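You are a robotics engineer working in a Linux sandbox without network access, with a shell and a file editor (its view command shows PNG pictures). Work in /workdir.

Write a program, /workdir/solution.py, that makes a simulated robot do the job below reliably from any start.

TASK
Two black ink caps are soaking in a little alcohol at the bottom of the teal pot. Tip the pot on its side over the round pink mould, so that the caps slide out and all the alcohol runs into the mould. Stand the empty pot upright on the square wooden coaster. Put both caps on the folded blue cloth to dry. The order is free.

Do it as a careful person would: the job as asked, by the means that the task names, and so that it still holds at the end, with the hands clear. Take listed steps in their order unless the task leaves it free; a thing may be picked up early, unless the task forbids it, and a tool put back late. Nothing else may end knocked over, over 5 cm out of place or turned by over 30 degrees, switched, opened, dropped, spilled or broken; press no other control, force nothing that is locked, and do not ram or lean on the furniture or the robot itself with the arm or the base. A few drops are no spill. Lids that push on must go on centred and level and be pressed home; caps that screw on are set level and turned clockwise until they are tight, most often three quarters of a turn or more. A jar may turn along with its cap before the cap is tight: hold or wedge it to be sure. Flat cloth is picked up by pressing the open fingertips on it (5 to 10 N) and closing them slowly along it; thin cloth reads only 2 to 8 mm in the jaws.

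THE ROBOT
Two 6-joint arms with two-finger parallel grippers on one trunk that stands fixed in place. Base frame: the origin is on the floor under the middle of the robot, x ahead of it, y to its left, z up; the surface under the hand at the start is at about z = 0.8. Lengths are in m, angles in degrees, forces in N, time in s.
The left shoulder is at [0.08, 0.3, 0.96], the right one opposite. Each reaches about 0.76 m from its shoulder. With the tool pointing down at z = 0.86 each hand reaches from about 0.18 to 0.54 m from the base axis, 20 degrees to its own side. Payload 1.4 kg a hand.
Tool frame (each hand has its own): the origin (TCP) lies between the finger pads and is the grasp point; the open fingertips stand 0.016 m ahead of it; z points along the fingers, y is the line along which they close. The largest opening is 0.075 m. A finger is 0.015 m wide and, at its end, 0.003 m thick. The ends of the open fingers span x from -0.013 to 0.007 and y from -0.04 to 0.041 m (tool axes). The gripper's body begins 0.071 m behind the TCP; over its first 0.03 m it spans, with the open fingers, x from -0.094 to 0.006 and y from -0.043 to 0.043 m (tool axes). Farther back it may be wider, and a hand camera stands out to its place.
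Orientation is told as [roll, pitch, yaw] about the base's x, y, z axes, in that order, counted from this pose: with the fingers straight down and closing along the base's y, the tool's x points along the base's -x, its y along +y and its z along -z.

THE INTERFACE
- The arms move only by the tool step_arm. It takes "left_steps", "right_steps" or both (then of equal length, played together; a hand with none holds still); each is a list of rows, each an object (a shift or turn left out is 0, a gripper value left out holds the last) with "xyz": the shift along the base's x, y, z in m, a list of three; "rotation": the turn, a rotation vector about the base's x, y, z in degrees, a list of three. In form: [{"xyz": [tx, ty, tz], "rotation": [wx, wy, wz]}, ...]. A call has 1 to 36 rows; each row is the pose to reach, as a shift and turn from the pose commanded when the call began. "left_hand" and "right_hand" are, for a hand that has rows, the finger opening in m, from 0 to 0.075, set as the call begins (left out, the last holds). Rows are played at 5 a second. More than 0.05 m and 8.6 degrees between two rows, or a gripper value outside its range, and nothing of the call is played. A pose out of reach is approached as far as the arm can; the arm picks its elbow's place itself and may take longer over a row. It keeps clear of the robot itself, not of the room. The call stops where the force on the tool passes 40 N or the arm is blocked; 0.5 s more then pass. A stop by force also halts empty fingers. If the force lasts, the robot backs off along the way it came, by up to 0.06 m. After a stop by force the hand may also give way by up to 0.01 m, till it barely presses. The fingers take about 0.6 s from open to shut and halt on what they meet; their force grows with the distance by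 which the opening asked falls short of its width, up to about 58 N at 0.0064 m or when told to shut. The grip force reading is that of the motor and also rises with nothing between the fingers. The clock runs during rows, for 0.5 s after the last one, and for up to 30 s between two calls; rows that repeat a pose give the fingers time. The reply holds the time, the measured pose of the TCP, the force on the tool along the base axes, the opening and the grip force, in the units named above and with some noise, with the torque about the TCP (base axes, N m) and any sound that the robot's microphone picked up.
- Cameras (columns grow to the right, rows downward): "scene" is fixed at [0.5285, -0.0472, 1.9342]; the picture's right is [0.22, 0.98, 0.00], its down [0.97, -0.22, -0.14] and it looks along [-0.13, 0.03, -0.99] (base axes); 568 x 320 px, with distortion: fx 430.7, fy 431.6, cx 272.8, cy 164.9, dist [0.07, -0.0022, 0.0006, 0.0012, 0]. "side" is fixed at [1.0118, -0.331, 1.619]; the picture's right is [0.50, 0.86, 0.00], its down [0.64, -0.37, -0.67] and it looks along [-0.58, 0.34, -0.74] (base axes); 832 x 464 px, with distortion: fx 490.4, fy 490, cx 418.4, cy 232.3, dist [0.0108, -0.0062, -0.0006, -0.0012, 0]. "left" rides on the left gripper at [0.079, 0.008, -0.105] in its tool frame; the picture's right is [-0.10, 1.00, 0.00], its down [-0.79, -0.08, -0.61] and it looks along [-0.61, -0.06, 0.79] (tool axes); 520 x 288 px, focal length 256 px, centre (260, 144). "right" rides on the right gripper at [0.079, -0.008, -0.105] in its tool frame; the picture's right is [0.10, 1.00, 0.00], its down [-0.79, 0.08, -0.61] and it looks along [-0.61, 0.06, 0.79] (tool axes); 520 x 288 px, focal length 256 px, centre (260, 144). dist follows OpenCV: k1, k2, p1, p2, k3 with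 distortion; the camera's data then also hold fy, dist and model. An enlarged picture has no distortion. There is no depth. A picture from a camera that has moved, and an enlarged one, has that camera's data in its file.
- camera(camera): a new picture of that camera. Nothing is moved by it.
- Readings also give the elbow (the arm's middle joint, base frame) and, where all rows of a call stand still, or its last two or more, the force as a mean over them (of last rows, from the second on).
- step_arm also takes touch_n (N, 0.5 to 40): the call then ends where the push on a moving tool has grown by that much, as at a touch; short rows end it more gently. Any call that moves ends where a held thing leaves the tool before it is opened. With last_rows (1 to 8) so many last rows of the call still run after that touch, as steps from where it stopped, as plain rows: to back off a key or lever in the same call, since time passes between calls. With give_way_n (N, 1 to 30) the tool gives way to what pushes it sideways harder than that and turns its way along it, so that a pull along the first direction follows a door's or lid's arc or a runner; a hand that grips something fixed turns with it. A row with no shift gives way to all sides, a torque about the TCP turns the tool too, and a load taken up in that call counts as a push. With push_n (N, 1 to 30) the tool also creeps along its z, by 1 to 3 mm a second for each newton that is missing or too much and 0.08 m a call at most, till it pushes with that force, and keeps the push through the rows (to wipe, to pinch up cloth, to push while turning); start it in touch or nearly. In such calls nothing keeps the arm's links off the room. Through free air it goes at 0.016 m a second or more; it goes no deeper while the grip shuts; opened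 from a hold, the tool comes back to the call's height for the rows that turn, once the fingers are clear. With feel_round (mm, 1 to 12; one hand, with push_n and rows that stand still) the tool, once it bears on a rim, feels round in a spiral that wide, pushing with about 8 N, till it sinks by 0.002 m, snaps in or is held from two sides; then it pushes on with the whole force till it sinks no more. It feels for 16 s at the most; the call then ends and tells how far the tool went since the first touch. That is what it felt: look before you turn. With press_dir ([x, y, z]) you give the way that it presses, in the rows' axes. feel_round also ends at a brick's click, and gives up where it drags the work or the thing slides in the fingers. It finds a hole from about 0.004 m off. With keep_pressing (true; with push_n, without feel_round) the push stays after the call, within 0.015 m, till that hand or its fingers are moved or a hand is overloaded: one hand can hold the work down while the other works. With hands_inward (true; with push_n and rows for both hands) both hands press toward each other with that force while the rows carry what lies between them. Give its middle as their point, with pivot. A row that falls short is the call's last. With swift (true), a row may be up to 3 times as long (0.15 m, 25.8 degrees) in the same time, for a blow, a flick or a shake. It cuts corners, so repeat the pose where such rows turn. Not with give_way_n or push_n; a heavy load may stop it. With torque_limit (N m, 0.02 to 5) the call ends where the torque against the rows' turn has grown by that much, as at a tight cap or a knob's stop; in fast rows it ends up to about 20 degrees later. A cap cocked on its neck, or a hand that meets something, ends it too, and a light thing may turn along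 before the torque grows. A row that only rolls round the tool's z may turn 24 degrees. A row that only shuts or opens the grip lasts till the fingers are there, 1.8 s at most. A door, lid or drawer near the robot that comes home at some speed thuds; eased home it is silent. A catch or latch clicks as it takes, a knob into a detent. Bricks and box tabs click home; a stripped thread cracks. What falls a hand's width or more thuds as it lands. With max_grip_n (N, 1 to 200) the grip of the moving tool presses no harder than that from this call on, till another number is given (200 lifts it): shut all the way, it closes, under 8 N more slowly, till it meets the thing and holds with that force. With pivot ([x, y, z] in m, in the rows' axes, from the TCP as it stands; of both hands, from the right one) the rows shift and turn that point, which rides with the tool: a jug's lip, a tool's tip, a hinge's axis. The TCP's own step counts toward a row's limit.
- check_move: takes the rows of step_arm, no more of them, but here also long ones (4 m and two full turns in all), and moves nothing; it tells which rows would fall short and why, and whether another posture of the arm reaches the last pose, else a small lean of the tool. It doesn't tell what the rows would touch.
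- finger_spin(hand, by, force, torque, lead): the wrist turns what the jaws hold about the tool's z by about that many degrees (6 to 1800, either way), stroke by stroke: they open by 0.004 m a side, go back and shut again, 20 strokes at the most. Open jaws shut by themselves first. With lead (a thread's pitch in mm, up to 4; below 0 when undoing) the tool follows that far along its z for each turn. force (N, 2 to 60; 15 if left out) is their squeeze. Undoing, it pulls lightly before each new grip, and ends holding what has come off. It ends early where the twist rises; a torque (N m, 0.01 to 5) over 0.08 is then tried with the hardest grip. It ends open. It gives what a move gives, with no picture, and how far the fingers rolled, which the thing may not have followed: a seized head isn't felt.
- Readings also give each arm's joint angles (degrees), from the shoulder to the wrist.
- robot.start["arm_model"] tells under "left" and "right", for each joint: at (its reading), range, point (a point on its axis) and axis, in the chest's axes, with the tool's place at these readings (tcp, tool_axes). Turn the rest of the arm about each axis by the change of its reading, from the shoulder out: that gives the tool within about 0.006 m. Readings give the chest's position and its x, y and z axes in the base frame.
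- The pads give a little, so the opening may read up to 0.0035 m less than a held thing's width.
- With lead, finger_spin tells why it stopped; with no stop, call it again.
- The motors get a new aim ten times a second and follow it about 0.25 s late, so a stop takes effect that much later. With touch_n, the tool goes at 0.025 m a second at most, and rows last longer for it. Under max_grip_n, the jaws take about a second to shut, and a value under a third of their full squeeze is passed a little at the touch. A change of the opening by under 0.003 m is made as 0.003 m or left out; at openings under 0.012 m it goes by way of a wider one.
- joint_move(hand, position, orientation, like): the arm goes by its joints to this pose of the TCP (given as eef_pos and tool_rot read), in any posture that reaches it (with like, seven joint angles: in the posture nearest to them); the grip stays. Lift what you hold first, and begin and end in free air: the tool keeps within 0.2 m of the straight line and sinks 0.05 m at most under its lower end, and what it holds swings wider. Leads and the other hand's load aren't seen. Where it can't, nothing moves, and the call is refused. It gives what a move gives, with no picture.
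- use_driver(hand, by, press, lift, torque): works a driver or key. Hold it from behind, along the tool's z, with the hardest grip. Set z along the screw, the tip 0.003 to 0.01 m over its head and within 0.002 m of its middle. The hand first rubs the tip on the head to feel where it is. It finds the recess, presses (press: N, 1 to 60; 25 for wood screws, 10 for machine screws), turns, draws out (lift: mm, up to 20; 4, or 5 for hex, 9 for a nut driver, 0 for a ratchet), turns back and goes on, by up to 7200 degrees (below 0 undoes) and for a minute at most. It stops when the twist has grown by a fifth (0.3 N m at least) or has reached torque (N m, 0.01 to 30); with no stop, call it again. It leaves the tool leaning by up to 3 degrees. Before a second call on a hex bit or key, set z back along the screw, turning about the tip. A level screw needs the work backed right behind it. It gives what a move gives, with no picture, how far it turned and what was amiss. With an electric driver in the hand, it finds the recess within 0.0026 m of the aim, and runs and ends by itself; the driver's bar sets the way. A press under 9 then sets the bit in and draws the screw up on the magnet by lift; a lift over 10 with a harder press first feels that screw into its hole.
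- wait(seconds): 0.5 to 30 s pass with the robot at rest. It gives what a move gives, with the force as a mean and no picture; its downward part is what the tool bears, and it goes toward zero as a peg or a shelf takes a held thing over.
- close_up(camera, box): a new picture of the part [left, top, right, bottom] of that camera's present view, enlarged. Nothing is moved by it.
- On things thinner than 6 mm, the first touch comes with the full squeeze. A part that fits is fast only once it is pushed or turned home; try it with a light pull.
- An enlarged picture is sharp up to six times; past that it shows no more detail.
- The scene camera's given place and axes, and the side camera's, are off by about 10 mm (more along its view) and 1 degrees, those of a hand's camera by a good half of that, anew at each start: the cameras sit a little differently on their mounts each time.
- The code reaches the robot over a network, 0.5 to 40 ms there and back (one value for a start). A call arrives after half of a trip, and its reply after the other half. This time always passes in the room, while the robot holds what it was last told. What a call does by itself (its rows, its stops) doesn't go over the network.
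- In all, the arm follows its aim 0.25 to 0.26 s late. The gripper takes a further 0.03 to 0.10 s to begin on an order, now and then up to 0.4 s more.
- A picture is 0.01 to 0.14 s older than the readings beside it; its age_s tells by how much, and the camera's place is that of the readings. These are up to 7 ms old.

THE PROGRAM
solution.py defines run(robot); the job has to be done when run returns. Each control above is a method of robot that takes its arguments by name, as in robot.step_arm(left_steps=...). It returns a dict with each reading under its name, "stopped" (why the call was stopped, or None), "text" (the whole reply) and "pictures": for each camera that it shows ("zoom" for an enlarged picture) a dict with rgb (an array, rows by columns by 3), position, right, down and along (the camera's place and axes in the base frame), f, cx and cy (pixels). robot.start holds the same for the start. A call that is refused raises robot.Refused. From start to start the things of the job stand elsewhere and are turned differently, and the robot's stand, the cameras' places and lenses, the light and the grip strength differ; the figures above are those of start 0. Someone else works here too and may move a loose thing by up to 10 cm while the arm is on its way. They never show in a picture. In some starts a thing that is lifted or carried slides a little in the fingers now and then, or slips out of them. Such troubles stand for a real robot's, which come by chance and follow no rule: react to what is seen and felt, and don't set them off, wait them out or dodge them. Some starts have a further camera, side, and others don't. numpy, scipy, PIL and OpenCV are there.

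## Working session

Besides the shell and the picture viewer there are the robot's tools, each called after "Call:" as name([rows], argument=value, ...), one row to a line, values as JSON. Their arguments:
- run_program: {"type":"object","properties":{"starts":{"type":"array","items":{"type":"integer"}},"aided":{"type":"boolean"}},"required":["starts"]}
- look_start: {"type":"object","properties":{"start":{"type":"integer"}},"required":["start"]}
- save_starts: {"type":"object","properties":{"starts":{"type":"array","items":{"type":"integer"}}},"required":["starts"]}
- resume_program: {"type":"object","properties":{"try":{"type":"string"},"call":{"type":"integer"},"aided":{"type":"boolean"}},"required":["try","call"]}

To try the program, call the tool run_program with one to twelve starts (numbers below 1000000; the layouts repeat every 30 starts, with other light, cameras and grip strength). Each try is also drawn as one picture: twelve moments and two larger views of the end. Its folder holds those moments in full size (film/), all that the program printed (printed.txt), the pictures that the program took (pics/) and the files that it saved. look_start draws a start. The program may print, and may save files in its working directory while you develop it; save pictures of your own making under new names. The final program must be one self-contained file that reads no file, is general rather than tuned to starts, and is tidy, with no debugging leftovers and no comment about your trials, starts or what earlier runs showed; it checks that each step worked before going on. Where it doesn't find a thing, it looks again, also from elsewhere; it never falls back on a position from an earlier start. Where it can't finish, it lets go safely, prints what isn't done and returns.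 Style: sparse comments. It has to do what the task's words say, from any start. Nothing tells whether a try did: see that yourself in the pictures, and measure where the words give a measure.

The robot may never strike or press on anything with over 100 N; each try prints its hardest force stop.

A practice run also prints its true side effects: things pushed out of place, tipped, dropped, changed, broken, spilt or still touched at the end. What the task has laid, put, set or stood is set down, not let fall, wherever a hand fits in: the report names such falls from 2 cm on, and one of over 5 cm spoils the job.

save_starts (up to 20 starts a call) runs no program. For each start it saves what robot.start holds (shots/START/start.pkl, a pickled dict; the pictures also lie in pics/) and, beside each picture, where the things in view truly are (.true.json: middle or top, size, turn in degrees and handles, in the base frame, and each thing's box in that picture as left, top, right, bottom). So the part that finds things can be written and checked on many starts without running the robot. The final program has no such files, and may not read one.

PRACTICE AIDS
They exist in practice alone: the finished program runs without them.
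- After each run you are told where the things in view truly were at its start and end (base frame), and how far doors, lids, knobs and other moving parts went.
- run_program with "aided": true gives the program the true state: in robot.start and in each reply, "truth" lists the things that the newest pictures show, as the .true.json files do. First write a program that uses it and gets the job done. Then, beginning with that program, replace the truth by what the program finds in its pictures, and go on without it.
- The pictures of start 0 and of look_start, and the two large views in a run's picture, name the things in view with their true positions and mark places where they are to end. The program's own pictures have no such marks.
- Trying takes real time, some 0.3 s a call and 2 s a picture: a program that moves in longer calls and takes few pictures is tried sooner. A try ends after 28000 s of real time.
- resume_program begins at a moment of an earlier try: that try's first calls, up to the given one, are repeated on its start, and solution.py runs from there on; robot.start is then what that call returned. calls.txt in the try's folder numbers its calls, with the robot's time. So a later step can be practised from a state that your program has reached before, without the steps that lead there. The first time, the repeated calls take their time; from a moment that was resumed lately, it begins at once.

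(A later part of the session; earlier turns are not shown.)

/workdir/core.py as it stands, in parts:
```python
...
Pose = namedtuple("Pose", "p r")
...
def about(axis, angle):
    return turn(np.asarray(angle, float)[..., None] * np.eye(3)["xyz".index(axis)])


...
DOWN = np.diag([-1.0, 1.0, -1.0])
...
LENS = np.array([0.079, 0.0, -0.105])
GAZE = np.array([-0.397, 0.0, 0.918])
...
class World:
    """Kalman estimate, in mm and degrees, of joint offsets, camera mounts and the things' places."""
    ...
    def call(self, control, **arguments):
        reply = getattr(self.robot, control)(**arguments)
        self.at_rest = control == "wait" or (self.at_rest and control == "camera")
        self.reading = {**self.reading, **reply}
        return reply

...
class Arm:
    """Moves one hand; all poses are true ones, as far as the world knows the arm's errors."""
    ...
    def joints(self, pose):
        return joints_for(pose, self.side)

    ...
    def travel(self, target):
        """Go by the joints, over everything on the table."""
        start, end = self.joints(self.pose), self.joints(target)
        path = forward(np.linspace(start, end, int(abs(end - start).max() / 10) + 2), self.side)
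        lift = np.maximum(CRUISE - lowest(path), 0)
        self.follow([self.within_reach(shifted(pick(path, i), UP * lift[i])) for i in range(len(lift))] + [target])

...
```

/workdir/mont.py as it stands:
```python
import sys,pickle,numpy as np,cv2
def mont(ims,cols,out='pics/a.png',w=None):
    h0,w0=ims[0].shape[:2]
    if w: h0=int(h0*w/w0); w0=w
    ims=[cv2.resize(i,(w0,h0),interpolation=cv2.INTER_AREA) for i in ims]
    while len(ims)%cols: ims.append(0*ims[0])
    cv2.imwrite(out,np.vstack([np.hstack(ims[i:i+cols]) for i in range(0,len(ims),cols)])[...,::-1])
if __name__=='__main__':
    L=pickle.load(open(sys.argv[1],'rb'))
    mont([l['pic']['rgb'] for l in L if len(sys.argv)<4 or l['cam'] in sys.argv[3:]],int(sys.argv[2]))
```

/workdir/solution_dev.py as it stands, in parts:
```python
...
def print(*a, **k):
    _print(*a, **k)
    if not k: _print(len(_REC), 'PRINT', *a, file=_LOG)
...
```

View /workdir/pics/a.png

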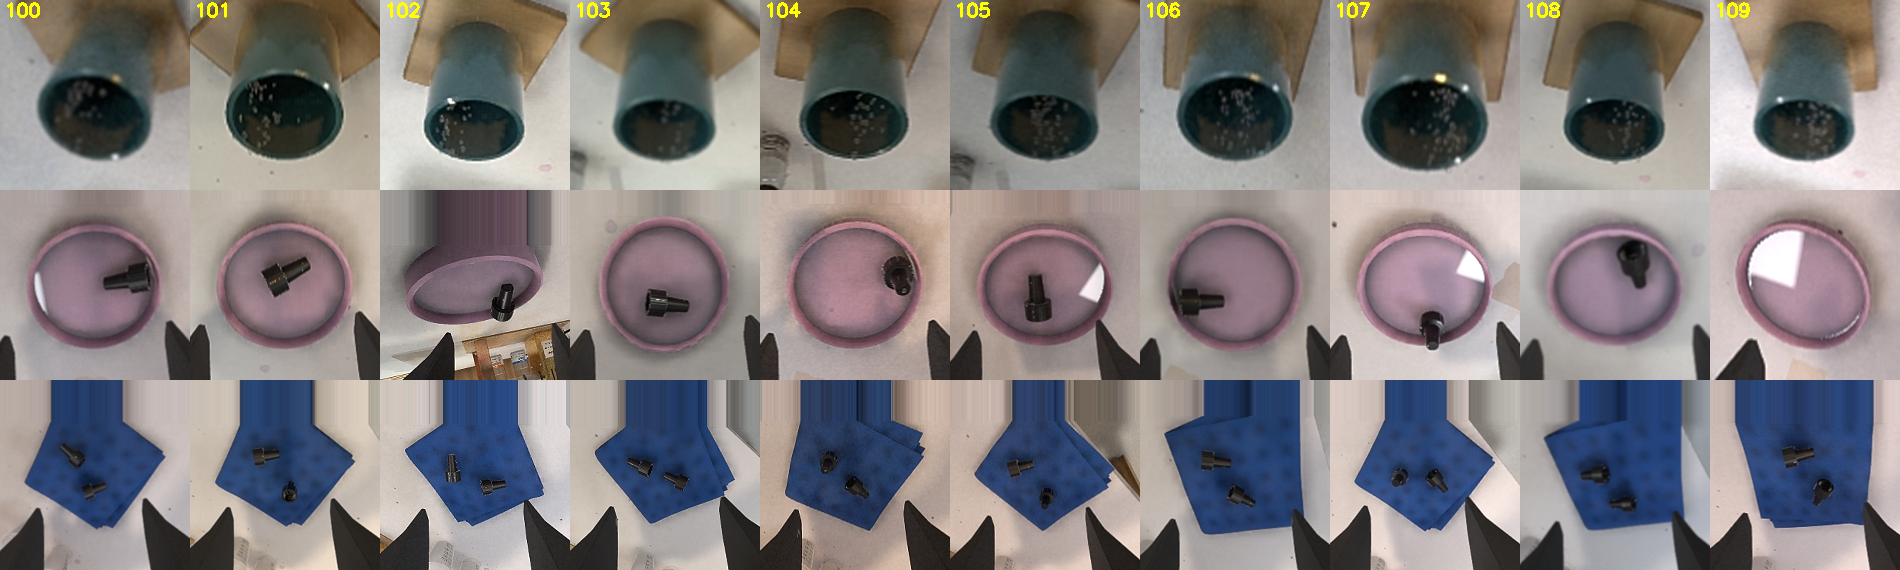

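```bash
cd /workdir && cp solution.py final_v19.py && cat > exp1.py <<'E'

def run(robot):
    w = World(robot); arm = Arm(w, 'right')
    P = np.array([0.418, -0.174, 0.85])
    r = about('y', 23) @ DOWN
    t = Pose(P - r @ (LENS + 0.27 * GAZE), r)
    arm.travel(t); w.call('wait', seconds=1)
    im = w.call('camera', camera='right')['pictures']['right']['rgb']
    z = w.call('close_up', camera='right', box=[180, 10, 340, 150])['pictures']['zoom']['rgb']
    cv2.imwrite('look_a.png', im[..., ::-1]); cv2.imwrite('look_b.png', np.clip(z * 1.8, 0, 255).astype(np.uint8)[..., ::-1])
E
cat core.py exp1.py > solution.py; tail -1 runs/019_start101/calls.txt
```

```text
266 405.9 s camera
```

Call:
resume_program(try="019_start101", call=266, aided=true)

```text
start 101: the program crashed; ended at 409 s after 1 calls; force stops 0; side effects: none; picture: runs/020_start101/film.png
truly, at the start (base frame, m): tool pot middle [0.48, -0.05, 0.837], turned -90.0 degrees; coaster mould middle [0.41, 0.111, 0.807], turned 32.0 degrees; wooden coaster middle [0.417, -0.174, 0.806], turned -110.0 degrees; ink bottle cap middle [0.48, -0.063, 0.821], turned -90.0 degrees; folded cleaning cloth middle [0.426, 0.317, 0.81], turned -168.0 degrees; ink bottle cap middle [0.48, -0.037, 0.821], turned -90.0 degrees; ink bottle cap middle [0.615, -0.346, 0.873], turned -86.0 degrees; white ink bottle middle [0.615, -0.346, 0.843], turned -86.0 degrees; mixing cup middle [0.615, 0.37, 0.833], turned -94.0 degrees; ink bottle cap middle [0.611, -0.401, 0.873], turned -71.0 degrees; teal ink bottle middle [0.611, -0.401, 0.843], turned -71.0 degrees; ink bottle cap middle [0.611, -0.458, 0.873], turned -70.0 degrees; blue ink bottle middle [0.611, -0.458, 0.843], turned -70.0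 degrees; mixing cup middle [0.625, 0.455, 0.833], turned -108.0 degrees; ink bottle cap middle [0.613, -0.519, 0.873], turned -89.0 degrees; purple ink bottle middle [0.613, -0.519, 0.843], turned -89.0 degrees
truly, at the end (base frame, m): tool pot middle [0.418, -0.174, 0.849], turned -114.0 degrees; coaster mould middle [0.41, 0.111, 0.807], turned 32.0 degrees; wooden coaster middle [0.417, -0.174, 0.806], turned -110.0 degrees; ink bottle cap middle [0.413, 0.279, 0.829], turned -92.0 degrees; folded cleaning cloth middle [0.426, 0.317, 0.81], turned -168.0 degrees; ink bottle cap middle [0.422, 0.334, 0.837], turned -150.0 degrees; mixing cup middle [0.625, 0.455, 0.833], turned -108.0 degrees; mixing cup middle [0.615, 0.37, 0.833], turned -94.0 degrees; sponge middle [0.62, 0.61, 0.816]; ink bottle cap middle [0.611, -0.401, 0.873], turned -71.0 degrees; ink bottle cap middle [0.615, -0.346, 0.873], turned -86.0 degrees
truly, parts that move: drive socket turns from 0 (shut) to 360 (open) degrees: 0 at the start, 0 to 0 on the way, 0 at the end; turner switch turns from -12 (shut) to 12 (open) degrees: -12 at the start, -12 to -12 on the way, -12 at the end
Traceback (most recent call last):
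  File "solution.py", line 1435, in run
    arm.travel(t); w.call('wait', seconds=1)
    ~~~~~~~~~~^^^
  File "solution.py", line 773, in travel
    self.follow([self.within_reach(shifted(pick(path, i), UP * lift[i])) for i in range(len(lift))] + [target])
    ~~~~~~~~~~~^^^^^^^^^^^^^^^^^^^^^^^^^^^^^^^^^^^^^^^^^^^^^^^^^^^^^^^^^^^^^^^^^^^^^^^^^^^^^^^^^^^^^^^^^^^^^^^^
  File "solution.py", line 736, in follow
    raise Setback(f"the {self.hand} arm fell short")
<run_path>.Setback: the right arm fell short
```

```bash
cd /workdir && cat > exp1.py <<'E'

def run(robot):
    w = World(robot); arm = Arm(w, 'right')
    P = np.array([0.418, -0.174, 0.85])
    r = about('y', 6) @ DOWN
    t = Pose(P - r @ (LENS + 0.22 * np.array([-0.27, 0, 0.963])), r)
    print(t.p, arm.joints(t))
    arm.travel(t); w.call('wait', seconds=1)
    im = w.call('camera', camera='right')['pictures']['right']['rgb']
    z = w.call('close_up', camera='right', box=[170, 0, 350, 130])['pictures']['zoom']['rgb']
    z = cv2.resize(np.clip(z * 2.0, 0, 255).astype(np.uint8), (int(288 * z.shape[1] / z.shape[0]), 288))
    cv2.imwrite('look_a.png', np.hstack([im, z])[..., ::-1])
E
cat core.py exp1.py > solution.py
```

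```text
(no output)
```

Call:
resume_program(try="019_start101", call=266, aided=true)

```text
start 101: the program ran to its end; ended at 412 s after 4 calls; force stops 0; side effects: none; picture: runs/021_start101/film.png
truly, at the start (base frame, m): tool pot middle [0.48, -0.05, 0.837], turned -90.0 degrees; coaster mould middle [0.41, 0.111, 0.807], turned 32.0 degrees; wooden coaster middle [0.417, -0.174, 0.806], turned -110.0 degrees; ink bottle cap middle [0.48, -0.063, 0.821], turned -90.0 degrees; folded cleaning cloth middle [0.426, 0.317, 0.81], turned -168.0 degrees; ink bottle cap middle [0.48, -0.037, 0.821], turned -90.0 degrees; ink bottle cap middle [0.615, -0.346, 0.873], turned -86.0 degrees; white ink bottle middle [0.615, -0.346, 0.843], turned -86.0 degrees; mixing cup middle [0.615, 0.37, 0.833], turned -94.0 degrees; ink bottle cap middle [0.611, -0.401, 0.873], turned -71.0 degrees; teal ink bottle middle [0.611, -0.401, 0.843], turned -71.0 degrees; ink bottle cap middle [0.611, -0.458, 0.873], turned -70.0 degrees; blue ink bottle middle [0.611, -0.458, 0.843], turned -70.0 degrees; mixing cup middle [0.625, 0.455, 0.833], turned -108.0 degrees; ink bottle cap middle [0.613, -0.519, 0.873], turned -89.0 degrees; purple ink bottle middle [0.613, -0.519, 0.843], turned -89.0 degrees
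truly, at the end (base frame, m): tool pot middle [0.418, -0.174, 0.849], turned -114.0 degrees; coaster mould middle [0.41, 0.111, 0.807], turned 32.0 degrees; wooden coaster middle [0.417, -0.174, 0.806], turned -110.0 degrees; ink bottle cap middle [0.413, 0.279, 0.829], turned -92.0 degrees; folded cleaning cloth middle [0.426, 0.317, 0.81], turned -168.0 degrees; ink bottle cap middle [0.422, 0.334, 0.837], turned -150.0 degrees; ink bottle cap middle [0.615, -0.346, 0.873], turned -86.0 degrees; white ink bottle middle [0.615, -0.346, 0.843], turned -86.0 degrees; ink bottle cap middle [0.611, -0.401, 0.873], turned -71.0 degrees; teal ink bottle middle [0.611, -0.401, 0.843], turned -71.0 degrees; black tumbler middle [0.75, -0.065, 0.895], turned 90.0 degrees; ink bottle cap middle [0.611, -0.458, 0.873], turned -70.0 degrees; turner arm middle [0.75, 0.045, 0.896], turned 90.0 degrees; red ink bottle middle [0.697, -0.373, 0.843], turned -89.0 degrees; blue ink bottle middle [0.611, -0.458, 0.843], turned -70.0 degrees; parchment sheet middle [0.765, -0.111, 0.801], its own corners [[0.602, 0.072, 0.8], [0.624, -0.312, 0.805], [0.929, -0.294, 0.805], [0.906, 0.09, 0.8]], 100% lying open
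[ 0.44866254 -0.174       0.95422585] [15.64870918 53.82771045 33.18918133 98.76224382  1.61568898 15.56715144]
```

```bash
cd /workdir && cp final_v19.py solution.py && cp runs/021_start101/look_a.png pics/a.png
```

```text
(no output)
```

View /workdir/pics/a.png

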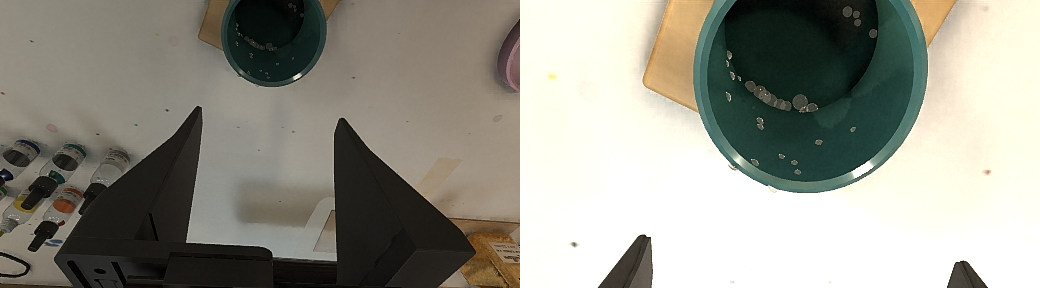

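```bash
cd /workdir && cmp solution.py final_v19.py && echo same && wc -l solution.py && python3 -m py_compile solution.py && echo compiled && grep -nE "open\(|truth|imwrite|pickle|\.save\(" solution.py; ls
```

```text
same
1428 solution.py
compiled
D.pkl
__pycache__
base.py
build.py
capviews.pkl
core.py
cs.py
dev_tail.py
exp1.py
final_v19.py
gv.py
kin.py
lg.sh
log.txt
mk
mm.sh
mock.py
mock2.py
mont.py
pics
plan.py
rec.pkl
replay.py
runs
shots
solution.py
solution_dev.py
src
src_v11
src_v16
src_v19
srch.py
start0
summ.py
t1.py
t10.py
t11.py
t12.py
t13.py
t14.py
t15.py
t16.py
t17.py
t18.py
t19.py
t2.py
t20.py
t21.py
t22.py
t23.py
t3.py
t4.py
t5.py
t6.py
t7.py
t8.py
t9.py
tab.py
vis.py
```

Call:
run_program(starts=[110,111,112,113,114,115,116,117,118,119])

```text
start 110: the program ran to its end; ended at 388 s after 263 calls; force stops 0; side effects: none; picture: runs/022_start110/film.png
truly, at the start (base frame, m): tool pot middle [0.48, -0.05, 0.837], turned -90.0 degrees; coaster mould middle [0.513, 0.081, 0.807], turned 3.0 degrees; wooden coaster middle [0.476, -0.178, 0.806], turned -132.0 degrees; folded cleaning cloth middle [0.413, 0.332, 0.81], turned 137.0 degrees; ink bottle cap middle [0.615, -0.346, 0.873], turned -86.0 degrees; white ink bottle middle [0.615, -0.346, 0.843], turned -86.0 degrees; mixing cup middle [0.615, 0.37, 0.833], turned -94.0 degrees; ink bottle cap middle [0.611, -0.401, 0.873], turned -71.0 degrees; teal ink bottle middle [0.611, -0.401, 0.843], turned -71.0 degrees; ink bottle cap middle [0.611, -0.458, 0.873], turned -70.0 degrees; blue ink bottle middle [0.611, -0.458, 0.843], turned -70.0 degrees; mixing cup middle [0.625, 0.455, 0.833], turned -108.0 degrees; ink bottle cap middle [0.613, -0.519, 0.873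], turned -89.0 degrees; purple ink bottle middle [0.613, -0.519, 0.843], turned -89.0 degrees; red ink bottle middle [0.697, -0.373, 0.843], turned -89.0 degrees; ink bottle cap middle [0.696, -0.429, 0.873], turned -69.0 degrees
truly, at the end (base frame, m): tool pot middle [0.481, -0.173, 0.849], turned -105.0 degrees; coaster mould middle [0.511, 0.082, 0.807], turned 4.0 degrees; wooden coaster middle [0.476, -0.178, 0.806], turned -132.0 degrees; ink bottle cap middle [0.401, 0.346, 0.829], turned -165.0 degrees; folded cleaning cloth middle [0.413, 0.332, 0.81], turned 137.0 degrees; ink bottle cap middle [0.419, 0.298, 0.829], turned 68.0 degrees; ink bottle cap middle [0.611, -0.458, 0.873], turned -70.0 degrees; ink bottle cap middle [0.611, -0.401, 0.873], turned -71.0 degrees; ink bottle cap middle [0.613, -0.519, 0.873], turned -89.0 degrees; blue ink bottle middle [0.611, -0.458, 0.843], turned -70.0 degrees; teal ink bottle middle [0.611, -0.401, 0.843], turned -71.0 degrees; ink bottle cap middle [0.615, -0.346, 0.873], turned -86.0 degrees; ink bottle cap middle [0.612, -0.576, 0.873], turned -106.0 degrees; purple ink bottle middle [0.613, -0.519, 0.843], turned -89.0 degrees; white ink bottle middle [0.615, -0.346, 0.843], turned -86.0 degrees; pink ink bottle middle [0.612, -0.576, 0.843], turned -106.0 degrees
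truly, parts that move: drive socket turns from 0 (shut) to 360 (open) degrees: 0 at the start, 0 to 0 on the way, 0 at the end; turner switch turns from -12 (shut) to 12 (open) degrees: -12 at the start, -12 to -12 on the way, -12 at the end
Done.

start 111: the program ran to its end; ended at 397 s after 262 calls; force stops 0; side effects: none; picture: runs/022_start111/film.png
truly, at the start (base frame, m): tool pot middle [0.48, -0.05, 0.837], turned -90.0 degrees; coaster mould middle [0.397, 0.059, 0.807], turned -78.0 degrees; wooden coaster middle [0.498, -0.166, 0.806], turned -35.0 degrees; ink bottle cap middle [0.48, -0.063, 0.821], turned -90.0 degrees; folded cleaning cloth middle [0.429, 0.319, 0.81], turned -84.0 degrees; ink bottle cap middle [0.615, -0.346, 0.873], turned -86.0 degrees; white ink bottle middle [0.615, -0.346, 0.843], turned -86.0 degrees; mixing cup middle [0.615, 0.37, 0.833], turned -94.0 degrees; ink bottle cap middle [0.611, -0.401, 0.873], turned -71.0 degrees; teal ink bottle middle [0.611, -0.401, 0.843], turned -71.0 degrees; ink bottle cap middle [0.611, -0.458, 0.873], turned -70.0 degrees; blue ink bottle middle [0.611, -0.458, 0.843], turned -70.0 degrees; mixing cup middle [0.625, 0.455, 0.833], turned -108.0 degrees; ink bottle cap middle [0.613, -0.519, 0.873], turned -89.0 degrees; purple ink bottle middle [0.613, -0.519, 0.843], turned -89.0 degrees; red ink bottle middle [0.697, -0.373, 0.843], turned -89.0 degrees
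truly, at the end (base frame, m): tool pot middle [0.501, -0.167, 0.849], turned -104.0 degrees; coaster mould middle [0.397, 0.059, 0.807], turned -78.0 degrees; wooden coaster middle [0.498, -0.166, 0.806], turned -35.0 degrees; ink bottle cap middle [0.423, 0.342, 0.829], turned -99.0 degrees; folded cleaning cloth middle [0.429, 0.319, 0.81], turned -85.0 degrees; ink bottle cap middle [0.426, 0.284, 0.829], turned -154.0 degrees; ink bottle cap middle [0.611, -0.458, 0.873], turned -70.0 degrees; ink bottle cap middle [0.611, -0.401, 0.873], turned -71.0 degrees; ink bottle cap middle [0.613, -0.519, 0.873], turned -89.0 degrees; blue ink bottle middle [0.611, -0.458, 0.843], turned -70.0 degrees; teal ink bottle middle [0.611, -0.401, 0.843], turned -71.0 degrees; ink bottle cap middle [0.615, -0.346, 0.873], turned -86.0 degrees; ink bottle cap middle [0.612, -0.576, 0.873], turned -106.0 degrees; purple ink bottle middle [0.613, -0.519, 0.843], turned -89.0 degrees; mixing cup middle [0.615, 0.37, 0.833], turned -94.0 degrees; mixing cup middle [0.625, 0.455, 0.833], turned -108.0 degrees
truly, parts that move: drive socket turns from 0 (shut) to 360 (open) degrees: 0 at the start, 0 to 0 on the way, 0 at the end; turner switch turns from -12 (shut) to 12 (open) degrees: -12 at the start, -12 to -12 on the way, -12 at the end
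Done.

start 112: the program ran to its end; ended at 415 s after 267 calls; force stops 0; side effects: none; picture: runs/022_start112/film.png
truly, at the start (base frame, m): tool pot middle [0.48, -0.05, 0.837], turned -90.0 degrees; coaster mould middle [0.411, 0.068, 0.807], turned 112.0 degrees; wooden coaster middle [0.412, -0.222, 0.806], turned 29.0 degrees; ink bottle cap middle [0.48, -0.063, 0.821], turned -90.0 degrees; folded cleaning cloth middle [0.414, 0.399, 0.81], turned -15.0 degrees; ink bottle cap middle [0.48, -0.037, 0.821], turned -90.0 degrees; ink bottle cap middle [0.615, -0.346, 0.873], turned -86.0 degrees; white ink bottle middle [0.615, -0.346, 0.843], turned -86.0 degrees; ink bottle cap middle [0.611, -0.401, 0.873], turned -71.0 degrees; mixing cup middle [0.615, 0.37, 0.833], turned -94.0 degrees; teal ink bottle middle [0.611, -0.401, 0.843], turned -71.0 degrees; ink bottle cap middle [0.611, -0.458, 0.873], turned -70.0 degrees; blue ink bottle middle [0.611, -0.458, 0.843], turned -70.0 degrees; mixing cup middle [0.625, 0.455, 0.833], turned -108.0 degrees; ink bottle cap middle [0.613, -0.519, 0.873], turned -89.0 degrees; purple ink bottle middle [0.613, -0.519, 0.843], turned -89.0 degrees
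truly, at the end (base frame, m): tool pot middle [0.421, -0.218, 0.849], turned -141.0 degrees; coaster mould middle [0.411, 0.068, 0.807], turned 112.0 degrees; wooden coaster middle [0.412, -0.222, 0.806], turned 29.0 degrees; ink bottle cap middle [0.427, 0.367, 0.829], turned 88.0 degrees; folded cleaning cloth middle [0.414, 0.399, 0.81], turned -15.0 degrees; ink bottle cap middle [0.41, 0.418, 0.829], turned 39.0 degrees; ink bottle cap middle [0.611, -0.458, 0.873], turned -70.0 degrees; ink bottle cap middle [0.611, -0.401, 0.873], turned -71.0 degrees; ink bottle cap middle [0.613, -0.519, 0.873], turned -89.0 degrees; blue ink bottle middle [0.611, -0.458, 0.843], turned -70.0 degrees; ink bottle cap middle [0.615, -0.346, 0.873], turned -86.0 degrees; teal ink bottle middle [0.611, -0.401, 0.843], turned -71.0 degrees; purple ink bottle middle [0.613, -0.519, 0.843], turned -89.0 degrees; ink bottle cap middle [0.612, -0.576, 0.873], turned -106.0 degrees; white ink bottle middle [0.615, -0.346, 0.843], turned -86.0 degrees; pink ink bottle middle [0.612, -0.576, 0.843], turned -106.0 degrees
truly, parts that move: drive socket turns from 0 (shut) to 360 (open) degrees: 0 at the start, 0 to 0 on the way, 0 at the end; turner switch turns from -12 (shut) to 12 (open) degrees: -12 at the start, -12 to -12 on the way, -12 at the end
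Done.

start 113: the program ran to its end; ended at 413 s after 272 calls; force stops 0; side effects: none; picture: runs/022_start113/film.png
truly, at the start (base frame, m): tool pot middle [0.53, -0.1, 0.837], turned -90.0 degrees; coaster mould middle [0.425, 0.021, 0.807], turned -168.0 degrees; wooden coaster middle [0.501, -0.282, 0.806], turned -137.0 degrees; ink bottle cap middle [0.53, -0.113, 0.821], turned -90.0 degrees; folded cleaning cloth middle [0.48, 0.259, 0.81], turned 81.0 degrees; ink bottle cap middle [0.53, -0.087, 0.821], turned -90.0 degrees; mixing cup middle [0.665, 0.32, 0.833], turned -94.0 degrees; ink bottle cap middle [0.665, -0.396, 0.873], turned -86.0 degrees; white ink bottle middle [0.665, -0.396, 0.843], turned -86.0 degrees; mixing cup middle [0.675, 0.405, 0.833], turned -108.0 degrees; ink bottle cap middle [0.661, -0.451, 0.873], turned -71.0 degrees; teal ink bottle middle [0.661, -0.451, 0.843], turned -71.0 degrees; ink bottle cap middle [0.661, -0.508, 0.873], turned -70.0 degrees; blue ink bottle middle [0.661, -0.508, 0.843], turned -70.0 degrees; red ink bottle middle [0.747, -0.423, 0.843], turned -89.0 degrees; ink bottle cap middle [0.663, -0.569, 0.873], turned -89.0 degrees
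truly, at the end (base frame, m): tool pot middle [0.504, -0.284, 0.849], turned -112.0 degrees; coaster mould middle [0.425, 0.021, 0.807], turned -168.0 degrees; wooden coaster middle [0.501, -0.282, 0.806], turned -137.0 degrees; ink bottle cap middle [0.466, 0.225, 0.829], turned 84.0 degrees; folded cleaning cloth middle [0.48, 0.259, 0.81], turned 81.0 degrees; ink bottle cap middle [0.489, 0.28, 0.829], turned 98.0 degrees; ink bottle cap middle [0.661, -0.451, 0.873], turned -71.0 degrees; ink bottle cap middle [0.661, -0.508, 0.873], turned -70.0 degrees; ink bottle cap middle [0.665, -0.396, 0.873], turned -86.0 degrees; teal ink bottle middle [0.661, -0.451, 0.843], turned -71.0 degrees; blue ink bottle middle [0.661, -0.508, 0.843], turned -70.0 degrees; ink bottle cap middle [0.663, -0.569, 0.873], turned -89.0 degrees; white ink bottle middle [0.665, -0.396, 0.843], turned -86.0 degrees; mixing cup middle [0.675, 0.405, 0.833], turned -108.0 degrees; purple ink bottle middle [0.663, -0.569, 0.843], turned -89.0 degrees; mixing cup middle [0.665, 0.32, 0.833], turned -94.0 degrees
truly, parts that move: drive socket turns from 0 (shut) to 360 (open) degrees: 0 at the start, 0 to 0 on the way, 0 at the end; turner switch turns from -12 (shut) to 12 (open) degrees: -12 at the start, -12 to -12 on the way, -12 at the end
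Done.

start 114: the program ran to its end; ended at 396 s after 267 calls; force stops 0; side effects: none; picture: runs/022_start114/film.png
truly, at the start (base frame, m): tool pot middle [0.48, -0.1, 0.837], turned -90.0 degrees; coaster mould middle [0.481, 0.014, 0.807], turned 96.0 degrees; wooden coaster middle [0.409, -0.234, 0.806], turned 93.0 degrees; folded cleaning cloth middle [0.435, 0.227, 0.81], turned 125.0 degrees; ink bottle cap middle [0.48, -0.087, 0.821], turned -90.0 degrees; mixing cup middle [0.615, 0.32, 0.833], turned -94.0 degrees; ink bottle cap middle [0.615, -0.396, 0.873], turned -86.0 degrees; white ink bottle middle [0.615, -0.396, 0.843], turned -86.0 degrees; mixing cup middle [0.625, 0.405, 0.833], turned -108.0 degrees; ink bottle cap middle [0.611, -0.451, 0.873], turned -71.0 degrees; teal ink bottle middle [0.611, -0.451, 0.843], turned -71.0 degrees; ink bottle cap middle [0.611, -0.508, 0.873], turned -70.0 degrees; blue ink bottle middle [0.611, -0.508, 0.843], turned -70.0 degrees; red ink bottle middle [0.697, -0.423, 0.843], turned -89.0 degrees; ink bottle cap middle [0.613, -0.569, 0.873], turned -89.0 degrees; ink bottle cap middle [0.696, -0.479, 0.873], turned -69.0 degrees
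truly, at the end (base frame, m): tool pot middle [0.409, -0.23, 0.849], turned -122.0 degrees; coaster mould middle [0.48, 0.016, 0.807], turned 97.0 degrees; wooden coaster middle [0.409, -0.234, 0.806], turned 93.0 degrees; ink bottle cap middle [0.441, 0.251, 0.829], turned -86.0 degrees; folded cleaning cloth middle [0.435, 0.227, 0.81], turned 125.0 degrees; ink bottle cap middle [0.446, 0.198, 0.829], turned 72.0 degrees; mixing cup middle [0.625, 0.405, 0.833], turned -108.0 degrees; ink bottle cap middle [0.611, -0.451, 0.873], turned -71.0 degrees; ink bottle cap middle [0.611, -0.508, 0.873], turned -70.0 degrees; mixing cup middle [0.615, 0.32, 0.833], turned -94.0 degrees; ink bottle cap middle [0.615, -0.396, 0.873], turned -86.0 degrees; teal ink bottle middle [0.611, -0.451, 0.843], turned -71.0 degrees; sponge middle [0.62, 0.56, 0.816]; blue ink bottle middle [0.611, -0.508, 0.843], turned -70.0 degrees; ink bottle cap middle [0.613, -0.569, 0.873], turned -89.0 degrees; white ink bottle middle [0.615, -0.396, 0.843], turned -86.0 degrees
truly, parts that move: drive socket turns from 0 (shut) to 360 (open) degrees: 0 at the start, 0 to 0 on the way, 0 at the end; turner switch turns from -12 (shut) to 12 (open) degrees: -12 at the start, -12 to -12 on the way, -12 at the end
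Done.

start 115: the program ran to its end; ended at 395 s after 257 calls; force stops 0; side effects: none; picture: runs/022_start115/film.png
truly, at the start (base frame, m): tool pot middle [0.43, -0.05, 0.837], turned -90.0 degrees; coaster mould middle [0.372, 0.083, 0.807], turned 81.0 degrees; wooden coaster middle [0.407, -0.166, 0.806], turned -74.0 degrees; ink bottle cap middle [0.43, -0.063, 0.821], turned -90.0 degrees; folded cleaning cloth middle [0.342, 0.338, 0.81], turned 90.0 degrees; ink bottle cap middle [0.43, -0.037, 0.821], turned -90.0 degrees; ink bottle cap middle [0.565, -0.346, 0.873], turned -86.0 degrees; white ink bottle middle [0.565, -0.346, 0.843], turned -86.0 degrees; mixing cup middle [0.565, 0.37, 0.833], turned -94.0 degrees; ink bottle cap middle [0.561, -0.401, 0.873], turned -71.0 degrees; teal ink bottle middle [0.561, -0.401, 0.843], turned -71.0 degrees; ink bottle cap middle [0.561, -0.458, 0.873], turned -70.0 degrees; blue ink bottle middle [0.561, -0.458, 0.843], turned -70.0 degrees; mixing cup middle [0.575, 0.455, 0.833], turned -108.0 degrees; red ink bottle middle [0.647, -0.373, 0.843], turned -89.0 degrees; ink bottle cap middle [0.563, -0.519, 0.873], turned -89.0 degrees
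truly, at the end (base frame, m): tool pot middle [0.406, -0.163, 0.849], turned -115.0 degrees; coaster mould middle [0.372, 0.083, 0.807], turned 81.0 degrees; wooden coaster middle [0.407, -0.166, 0.806], turned -74.0 degrees; ink bottle cap middle [0.338, 0.363, 0.829], turned -62.0 degrees; folded cleaning cloth middle [0.342, 0.338, 0.81], turned 90.0 degrees; ink bottle cap middle [0.337, 0.305, 0.829], turned 0.0 degrees; ink bottle cap middle [0.561, -0.458, 0.873], turned -70.0 degrees; ink bottle cap middle [0.561, -0.401, 0.873], turned -71.0 degrees; ink bottle cap middle [0.563, -0.519, 0.873], turned -89.0 degrees; mixing cup middle [0.565, 0.37, 0.833], turned -94.0 degrees; mixing cup middle [0.575, 0.455, 0.833], turned -108.0 degrees; blue ink bottle middle [0.561, -0.458, 0.843], turned -70.0 degrees; teal ink bottle middle [0.561, -0.401, 0.843], turned -71.0 degrees; ink bottle cap middle [0.565, -0.346, 0.873], turned -86.0 degrees; ink bottle cap middle [0.562, -0.576, 0.873], turned -106.0 degrees; purple ink bottle middle [0.563, -0.519, 0.843], turned -89.0 degrees
truly, parts that move: drive socket turns from 0 (shut) to 360 (open) degrees: 0 at the start, 0 to 0 on the way, 0 at the end; turner switch turns from -12 (shut) to 12 (open) degrees: -12 at the start, -12 to -12 on the way, -12 at the end
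Done.

start 116: the program ran to its end; ended at 399 s after 263 calls; force stops 0; side effects: none; picture: runs/022_start116/film.png
truly, at the start (base frame, m): tool pot middle [0.48, -0.05, 0.837], turned -90.0 degrees; coaster mould middle [0.395, 0.104, 0.807], turned 62.0 degrees; wooden coaster middle [0.392, -0.193, 0.806], turned -149.0 degrees; ink bottle cap middle [0.48, -0.063, 0.821], turned -90.0 degrees; folded cleaning cloth middle [0.379, 0.292, 0.81], turned 82.0 degrees; ink bottle cap middle [0.48, -0.037, 0.821], turned -90.0 degrees; ink bottle cap middle [0.615, -0.346, 0.873], turned -86.0 degrees; white ink bottle middle [0.615, -0.346, 0.843], turned -86.0 degrees; mixing cup middle [0.615, 0.37, 0.833], turned -94.0 degrees; ink bottle cap middle [0.611, -0.401, 0.873], turned -71.0 degrees; teal ink bottle middle [0.611, -0.401, 0.843], turned -71.0 degrees; ink bottle cap middle [0.611, -0.458, 0.873], turned -70.0 degrees; blue ink bottle middle [0.611, -0.458, 0.843], turned -70.0 degrees; mixing cup middle [0.625, 0.455, 0.833], turned -108.0 degrees; ink bottle cap middle [0.613, -0.519, 0.873], turned -89.0 degrees; purple ink bottle middle [0.613, -0.519, 0.843], turned -89.0 degrees
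truly, at the end (base frame, m): tool pot middle [0.397, -0.193, 0.849], turned -79.0 degrees; coaster mould middle [0.395, 0.104, 0.807], turned 62.0 degrees; wooden coaster middle [0.392, -0.193, 0.806], turned -149.0 degrees; ink bottle cap middle [0.379, 0.316, 0.829], turned -131.0 degrees; folded cleaning cloth middle [0.379, 0.292, 0.81], turned 82.0 degrees; ink bottle cap middle [0.385, 0.259, 0.829], turned 180.0 degrees; ink bottle cap middle [0.611, -0.458, 0.873], turned -70.0 degrees; mixing cup middle [0.615, 0.37, 0.833], turned -94.0 degrees; mixing cup middle [0.625, 0.455, 0.833], turned -108.0 degrees; ink bottle cap middle [0.611, -0.401, 0.873], turned -71.0 degrees; ink bottle cap middle [0.613, -0.519, 0.873], turned -89.0 degrees; blue ink bottle middle [0.611, -0.458, 0.843], turned -70.0 degrees; teal ink bottle middle [0.611, -0.401, 0.843], turned -71.0 degrees; ink bottle cap middle [0.615, -0.346, 0.873], turned -86.0 degrees; ink bottle cap middle [0.612, -0.576, 0.873], turned -106.0 degrees; purple ink bottle middle [0.613, -0.519, 0.843], turned -89.0 degrees
truly, parts that move: drive socket turns from 0 (shut) to 360 (open) degrees: 0 at the start, 0 to 0 on the way, 0 at the end; turner switch turns from -12 (shut) to 12 (open) degrees: -12 at the start, -12 to -12 on the way, -12 at the end
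Done.

start 117: the program ran to its end; ended at 418 s after 271 calls; force stops 0; side effects: none; picture: runs/022_start117/film.png
truly, at the start (base frame, m): tool pot middle [0.43, -0.05, 0.837], turned -90.0 degrees; coaster mould middle [0.479, 0.091, 0.807], turned -176.0 degrees; wooden coaster middle [0.456, -0.195, 0.806], turned 23.0 degrees; ink bottle cap middle [0.43, -0.063, 0.821], turned -90.0 degrees; folded cleaning cloth middle [0.417, 0.284, 0.81], turned -177.0 degrees; ink bottle cap middle [0.43, -0.037, 0.821], turned -90.0 degrees; ink bottle cap middle [0.565, -0.346, 0.873], turned -86.0 degrees; white ink bottle middle [0.565, -0.346, 0.843], turned -86.0 degrees; mixing cup middle [0.565, 0.37, 0.833], turned -94.0 degrees; ink bottle cap middle [0.561, -0.401, 0.873], turned -71.0 degrees; teal ink bottle middle [0.561, -0.401, 0.843], turned -71.0 degrees; ink bottle cap middle [0.561, -0.458, 0.873], turned -70.0 degrees; blue ink bottle middle [0.561, -0.458, 0.843], turned -70.0 degrees; mixing cup middle [0.575, 0.455, 0.833], turned -108.0 degrees; red ink bottle middle [0.647, -0.373, 0.843], turned -89.0 degrees; ink bottle cap middle [0.563, -0.519, 0.873], turned -89.0 degrees
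truly, at the end (base frame, m): tool pot middle [0.46, -0.192, 0.849], turned -111.0 degrees; coaster mould middle [0.479, 0.091, 0.807], turned -176.0 degrees; wooden coaster middle [0.456, -0.195, 0.806], turned 23.0 degrees; ink bottle cap middle [0.409, 0.309, 0.837], turned -93.0 degrees; folded cleaning cloth middle [0.417, 0.284, 0.81], turned -177.0 degrees; ink bottle cap middle [0.427, 0.247, 0.829], turned 105.0 degrees; ink bottle cap middle [0.561, -0.458, 0.873], turned -70.0 degrees; mixing cup middle [0.565, 0.37, 0.833], turned -94.0 degrees; mixing cup middle [0.575, 0.455, 0.833], turned -108.0 degrees; ink bottle cap middle [0.561, -0.401, 0.873], turned -71.0 degrees; ink bottle cap middle [0.563, -0.519, 0.873], turned -89.0 degrees; blue ink bottle middle [0.561, -0.458, 0.843], turned -70.0 degrees; teal ink bottle middle [0.561, -0.401, 0.843], turned -71.0 degrees; ink bottle cap middle [0.562, -0.576, 0.873], turned -106.0 degrees; ink bottle cap middle [0.565, -0.346, 0.873], turned -86.0 degrees; purple ink bottle middle [0.563, -0.519, 0.843], turned -89.0 degrees
truly, parts that move: drive socket turns from 0 (shut) to 360 (open) degrees: 0 at the start, 0 to 0 on the way, 0 at the end; turner switch turns from -12 (shut) to 12 (open) degrees: -12 at the start, -12 to -12 on the way, -12 at the end
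Done.

start 118: the program ran to its end; ended at 420 s after 269 calls; force stops 0; side effects: none; picture: runs/022_start118/film.png
truly, at the start (base frame, m): tool pot middle [0.53, -0.1, 0.837], turned -90.0 degrees; coaster mould middle [0.522, 0.025, 0.807], turned -52.0 degrees; wooden coaster middle [0.525, -0.274, 0.806], turned 3.0 degrees; folded cleaning cloth middle [0.476, 0.294, 0.81], turned 161.0 degrees; ink bottle cap middle [0.53, -0.087, 0.821], turned -90.0 degrees; mixing cup middle [0.665, 0.32, 0.833], turned -94.0 degrees; ink bottle cap middle [0.665, -0.396, 0.873], turned -86.0 degrees; white ink bottle middle [0.665, -0.396, 0.843], turned -86.0 degrees; mixing cup middle [0.675, 0.405, 0.833], turned -108.0 degrees; ink bottle cap middle [0.661, -0.451, 0.873], turned -71.0 degrees; teal ink bottle middle [0.661, -0.451, 0.843], turned -71.0 degrees; ink bottle cap middle [0.661, -0.508, 0.873], turned -70.0 degrees; blue ink bottle middle [0.661, -0.508, 0.843], turned -70.0 degrees; red ink bottle middle [0.747, -0.423, 0.843], turned -89.0 degrees; ink bottle cap middle [0.663, -0.569, 0.873], turned -89.0 degrees; purple ink bottle middle [0.663, -0.569, 0.843], turned -89.0 degrees
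truly, at the end (base frame, m): tool pot middle [0.528, -0.272, 0.849], turned -110.0 degrees; coaster mould middle [0.522, 0.025, 0.807], turned -52.0 degrees; wooden coaster middle [0.525, -0.274, 0.806], turned 3.0 degrees; ink bottle cap middle [0.483, 0.315, 0.829], turned -100.0 degrees; folded cleaning cloth middle [0.476, 0.294, 0.81], turned 161.0 degrees; ink bottle cap middle [0.485, 0.255, 0.829], turned -146.0 degrees; ink bottle cap middle [0.661, -0.451, 0.873], turned -71.0 degrees; ink bottle cap middle [0.661, -0.508, 0.873], turned -70.0 degrees; mixing cup middle [0.675, 0.405, 0.833], turned -108.0 degrees; ink bottle cap middle [0.665, -0.396, 0.873], turned -86.0 degrees; mixing cup middle [0.665, 0.32, 0.833], turned -94.0 degrees; teal ink bottle middle [0.661, -0.451, 0.843], turned -71.0 degrees; blue ink bottle middle [0.661, -0.508, 0.843], turned -70.0 degrees; ink bottle cap middle [0.663, -0.569, 0.873], turned -89.0 degrees; sponge middle [0.67, 0.56, 0.816]; white ink bottle middle [0.665, -0.396, 0.843], turned -86.0 degrees
truly, parts that move: drive socket turns from 0 (shut) to 360 (open) degrees: 0 at the start, 0 to 0 on the way, 0 at the end; turner switch turns from -12 (shut) to 12 (open) degrees: -12 at the start, -12 to -12 on the way, -12 at the end
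Done.

start 119: the program ran to its end; ended at 404 s after 262 calls; force stops 0; side effects: none; picture: runs/022_start119/film.png
truly, at the start (base frame, m): tool pot middle [0.43, -0.05, 0.837], turned -90.0 degrees; coaster mould middle [0.367, 0.068, 0.807], turned 2.0 degrees; wooden coaster middle [0.408, -0.28, 0.806], turned -125.0 degrees; ink bottle cap middle [0.43, -0.063, 0.821], turned -90.0 degrees; folded cleaning cloth middle [0.366, 0.352, 0.81], turned 18.0 degrees; ink bottle cap middle [0.43, -0.037, 0.821], turned -90.0 degrees; ink bottle cap middle [0.565, -0.346, 0.873], turned -86.0 degrees; white ink bottle middle [0.565, -0.346, 0.843], turned -86.0 degrees; mixing cup middle [0.565, 0.37, 0.833], turned -94.0 degrees; ink bottle cap middle [0.561, -0.401, 0.873], turned -71.0 degrees; teal ink bottle middle [0.561, -0.401, 0.843], turned -71.0 degrees; ink bottle cap middle [0.561, -0.458, 0.873], turned -70.0 degrees; blue ink bottle middle [0.561, -0.458, 0.843], turned -70.0 degrees; mixing cup middle [0.575, 0.455, 0.833], turned -108.0 degrees; red ink bottle middle [0.647, -0.373, 0.843], turned -89.0 degrees; ink bottle cap middle [0.563, -0.519, 0.873], turned -89.0 degrees
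truly, at the end (base frame, m): tool pot middle [0.415, -0.281, 0.849], turned -130.0 degrees; coaster mould middle [0.367, 0.068, 0.807], turned 2.0 degrees; wooden coaster middle [0.408, -0.28, 0.806], turned -125.0 degrees; ink bottle cap middle [0.371, 0.38, 0.829], turned 155.0 degrees; folded cleaning cloth middle [0.366, 0.352, 0.81], turned 18.0 degrees; ink bottle cap middle [0.362, 0.32, 0.829], turned 105.0 degrees; ink bottle cap middle [0.561, -0.458, 0.873], turned -70.0 degrees; ink bottle cap middle [0.561, -0.401, 0.873], turned -71.0 degrees; ink bottle cap middle [0.563, -0.519, 0.873], turned -89.0 degrees; blue ink bottle middle [0.561, -0.458, 0.843], turned -70.0 degrees; teal ink bottle middle [0.561, -0.401, 0.843], turned -71.0 degrees; mixing cup middle [0.565, 0.37, 0.833], turned -94.0 degrees; ink bottle cap middle [0.565, -0.346, 0.873], turned -86.0 degrees; mixing cup middle [0.575, 0.455, 0.833], turned -108.0 degrees; ink bottle cap middle [0.562, -0.576, 0.873], turned -106.0 degrees; purple ink bottle middle [0.563, -0.519, 0.843], turned -89.0 degrees
truly, parts that move: drive socket turns from 0 (shut) to 360 (open) degrees: 0 at the start, 0 to 0 on the way, 0 at the end; turner switch turns from -12 (shut) to 12 (open) degrees: -12 at the start, -12 to -12 on the way, -12 at the end
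Done.
```

```bash
cd /workdir && for d in runs/022_start*; do echo "== $d"; cat $d/printed.txt | head -20; done; cat t23.py; python3 t23.py 022
```

```text
== runs/022_start110
Done.
== runs/022_start111
Done.
== runs/022_start112
Done.
== runs/022_start113
Done.
== runs/022_start114
Done.
== runs/022_start115
Done.
== runs/022_start116
Done.
== runs/022_start117
Done.
== runs/022_start118
Done.
== runs/022_start119
Done.
import glob,json,sys,cv2,numpy as np,re
from core import *
from mont import mont
ims=[]
for d in sorted(glob.glob(f'runs/{sys.argv[1]}_start*')):
    def load(f):
        j=json.load(open(f[:-4]+'.json')); j['rgb']=cv2.imread(f)[...,::-1].copy()
        return View(j,Pose(np.array(j['position']),np.array([j['right'],j['down'],j['along']]).T))
    def crop(v,colour):
        m=cv2.morphologyEx((v.colour[colour]>0).astype(np.uint8),cv2.MORPH_OPEN,np.ones((3,3)))
        n,_,st,c=cv2.connectedComponentsWithStats(m)
        if n<2: return None,0
        i=1+st[1:,4].argmax(); x,y,w,h,a=st[i]; s=int(max(w,h)*1.35)+6
        return cv2.resize(cv2.getRectSubPix(v.rgb,(s,s),(x+w/2,y+h/2)),(190,190),interpolation=cv2.INTER_CUBIC),a
    R=sorted(glob.glob(d+'/pics/*_right.png')); L=sorted(glob.glob(d+'/pics/*_left.png'))
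    pot=crop(load(R[-1]),'teal')[0]; cloth=crop(load(L[-1]),'blue')[0]
    mould=max((crop(load(f),'pink') for f in L[-7:-2]),key=lambda t:t[1])[0]
    im=np.vstack([pot,mould,cloth]); im=np.clip(im*1.25,0,255).astype(np.uint8)
    cv2.putText(im,d.split('start')[1],(4,16),0,0.6,(255,255,0),2); ims.append(im)
cv2.imwrite('pics/a.png',np.hstack(ims)[...,::-1])
```

View /workdir/pics/a.png

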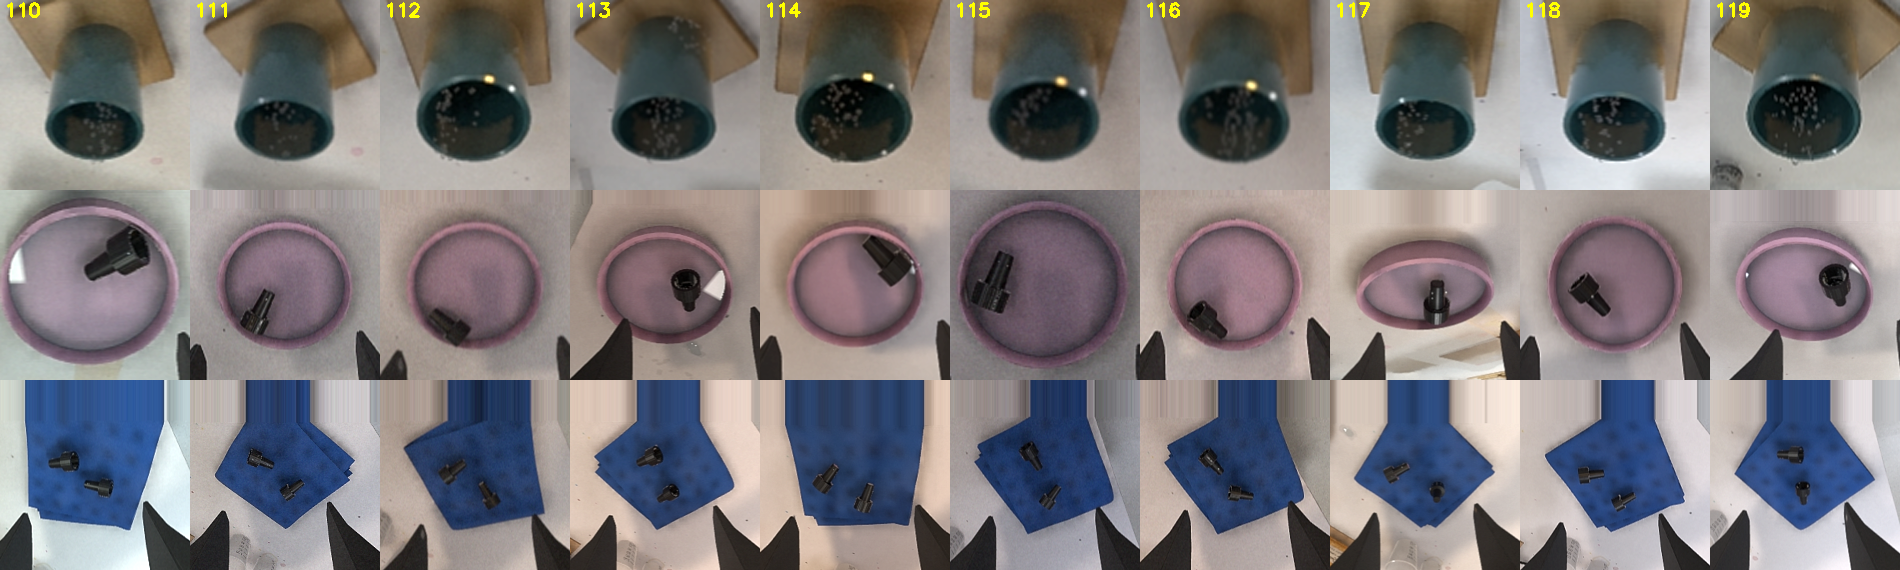

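```bash
cd /workdir && for d in runs/022_start*; do echo "== $d $(ls $d | tr '\n' ' ')"; grep -ciE "left the tool|slipped|leaves the tool|thud|has left" $d/calls.txt; done; head -5 runs/022_start117/calls.txt | cut -c1-400; grep -iE "stopp|thud|sound|heard" runs/019_start106/calls.txt | cut -c1-260 | head
```

```text
== runs/022_start110 calls.txt film film.png pics printed.txt solution.py 
0
== runs/022_start111 calls.txt film film.png pics printed.txt solution.py 
0
== runs/022_start112 calls.txt film film.png pics printed.txt solution.py 
0
== runs/022_start113 calls.txt film film.png pics printed.txt solution.py 
0
== runs/022_start114 calls.txt film film.png pics printed.txt solution.py 
0
== runs/022_start115 calls.txt film film.png pics printed.txt solution.py 
0
== runs/022_start116 calls.txt film film.png pics printed.txt solution.py 
0
== runs/022_start117 calls.txt film film.png pics printed.txt solution.py 
0
== runs/022_start118 calls.txt film film.png pics printed.txt solution.py 
0
== runs/022_start119 calls.txt film film.png pics printed.txt solution.py 
0
1 3.2 s step_arm
2 6.3 s step_arm
3 6.3 s camera
4 6.8 s camera
5 11.0 s step_arm
```

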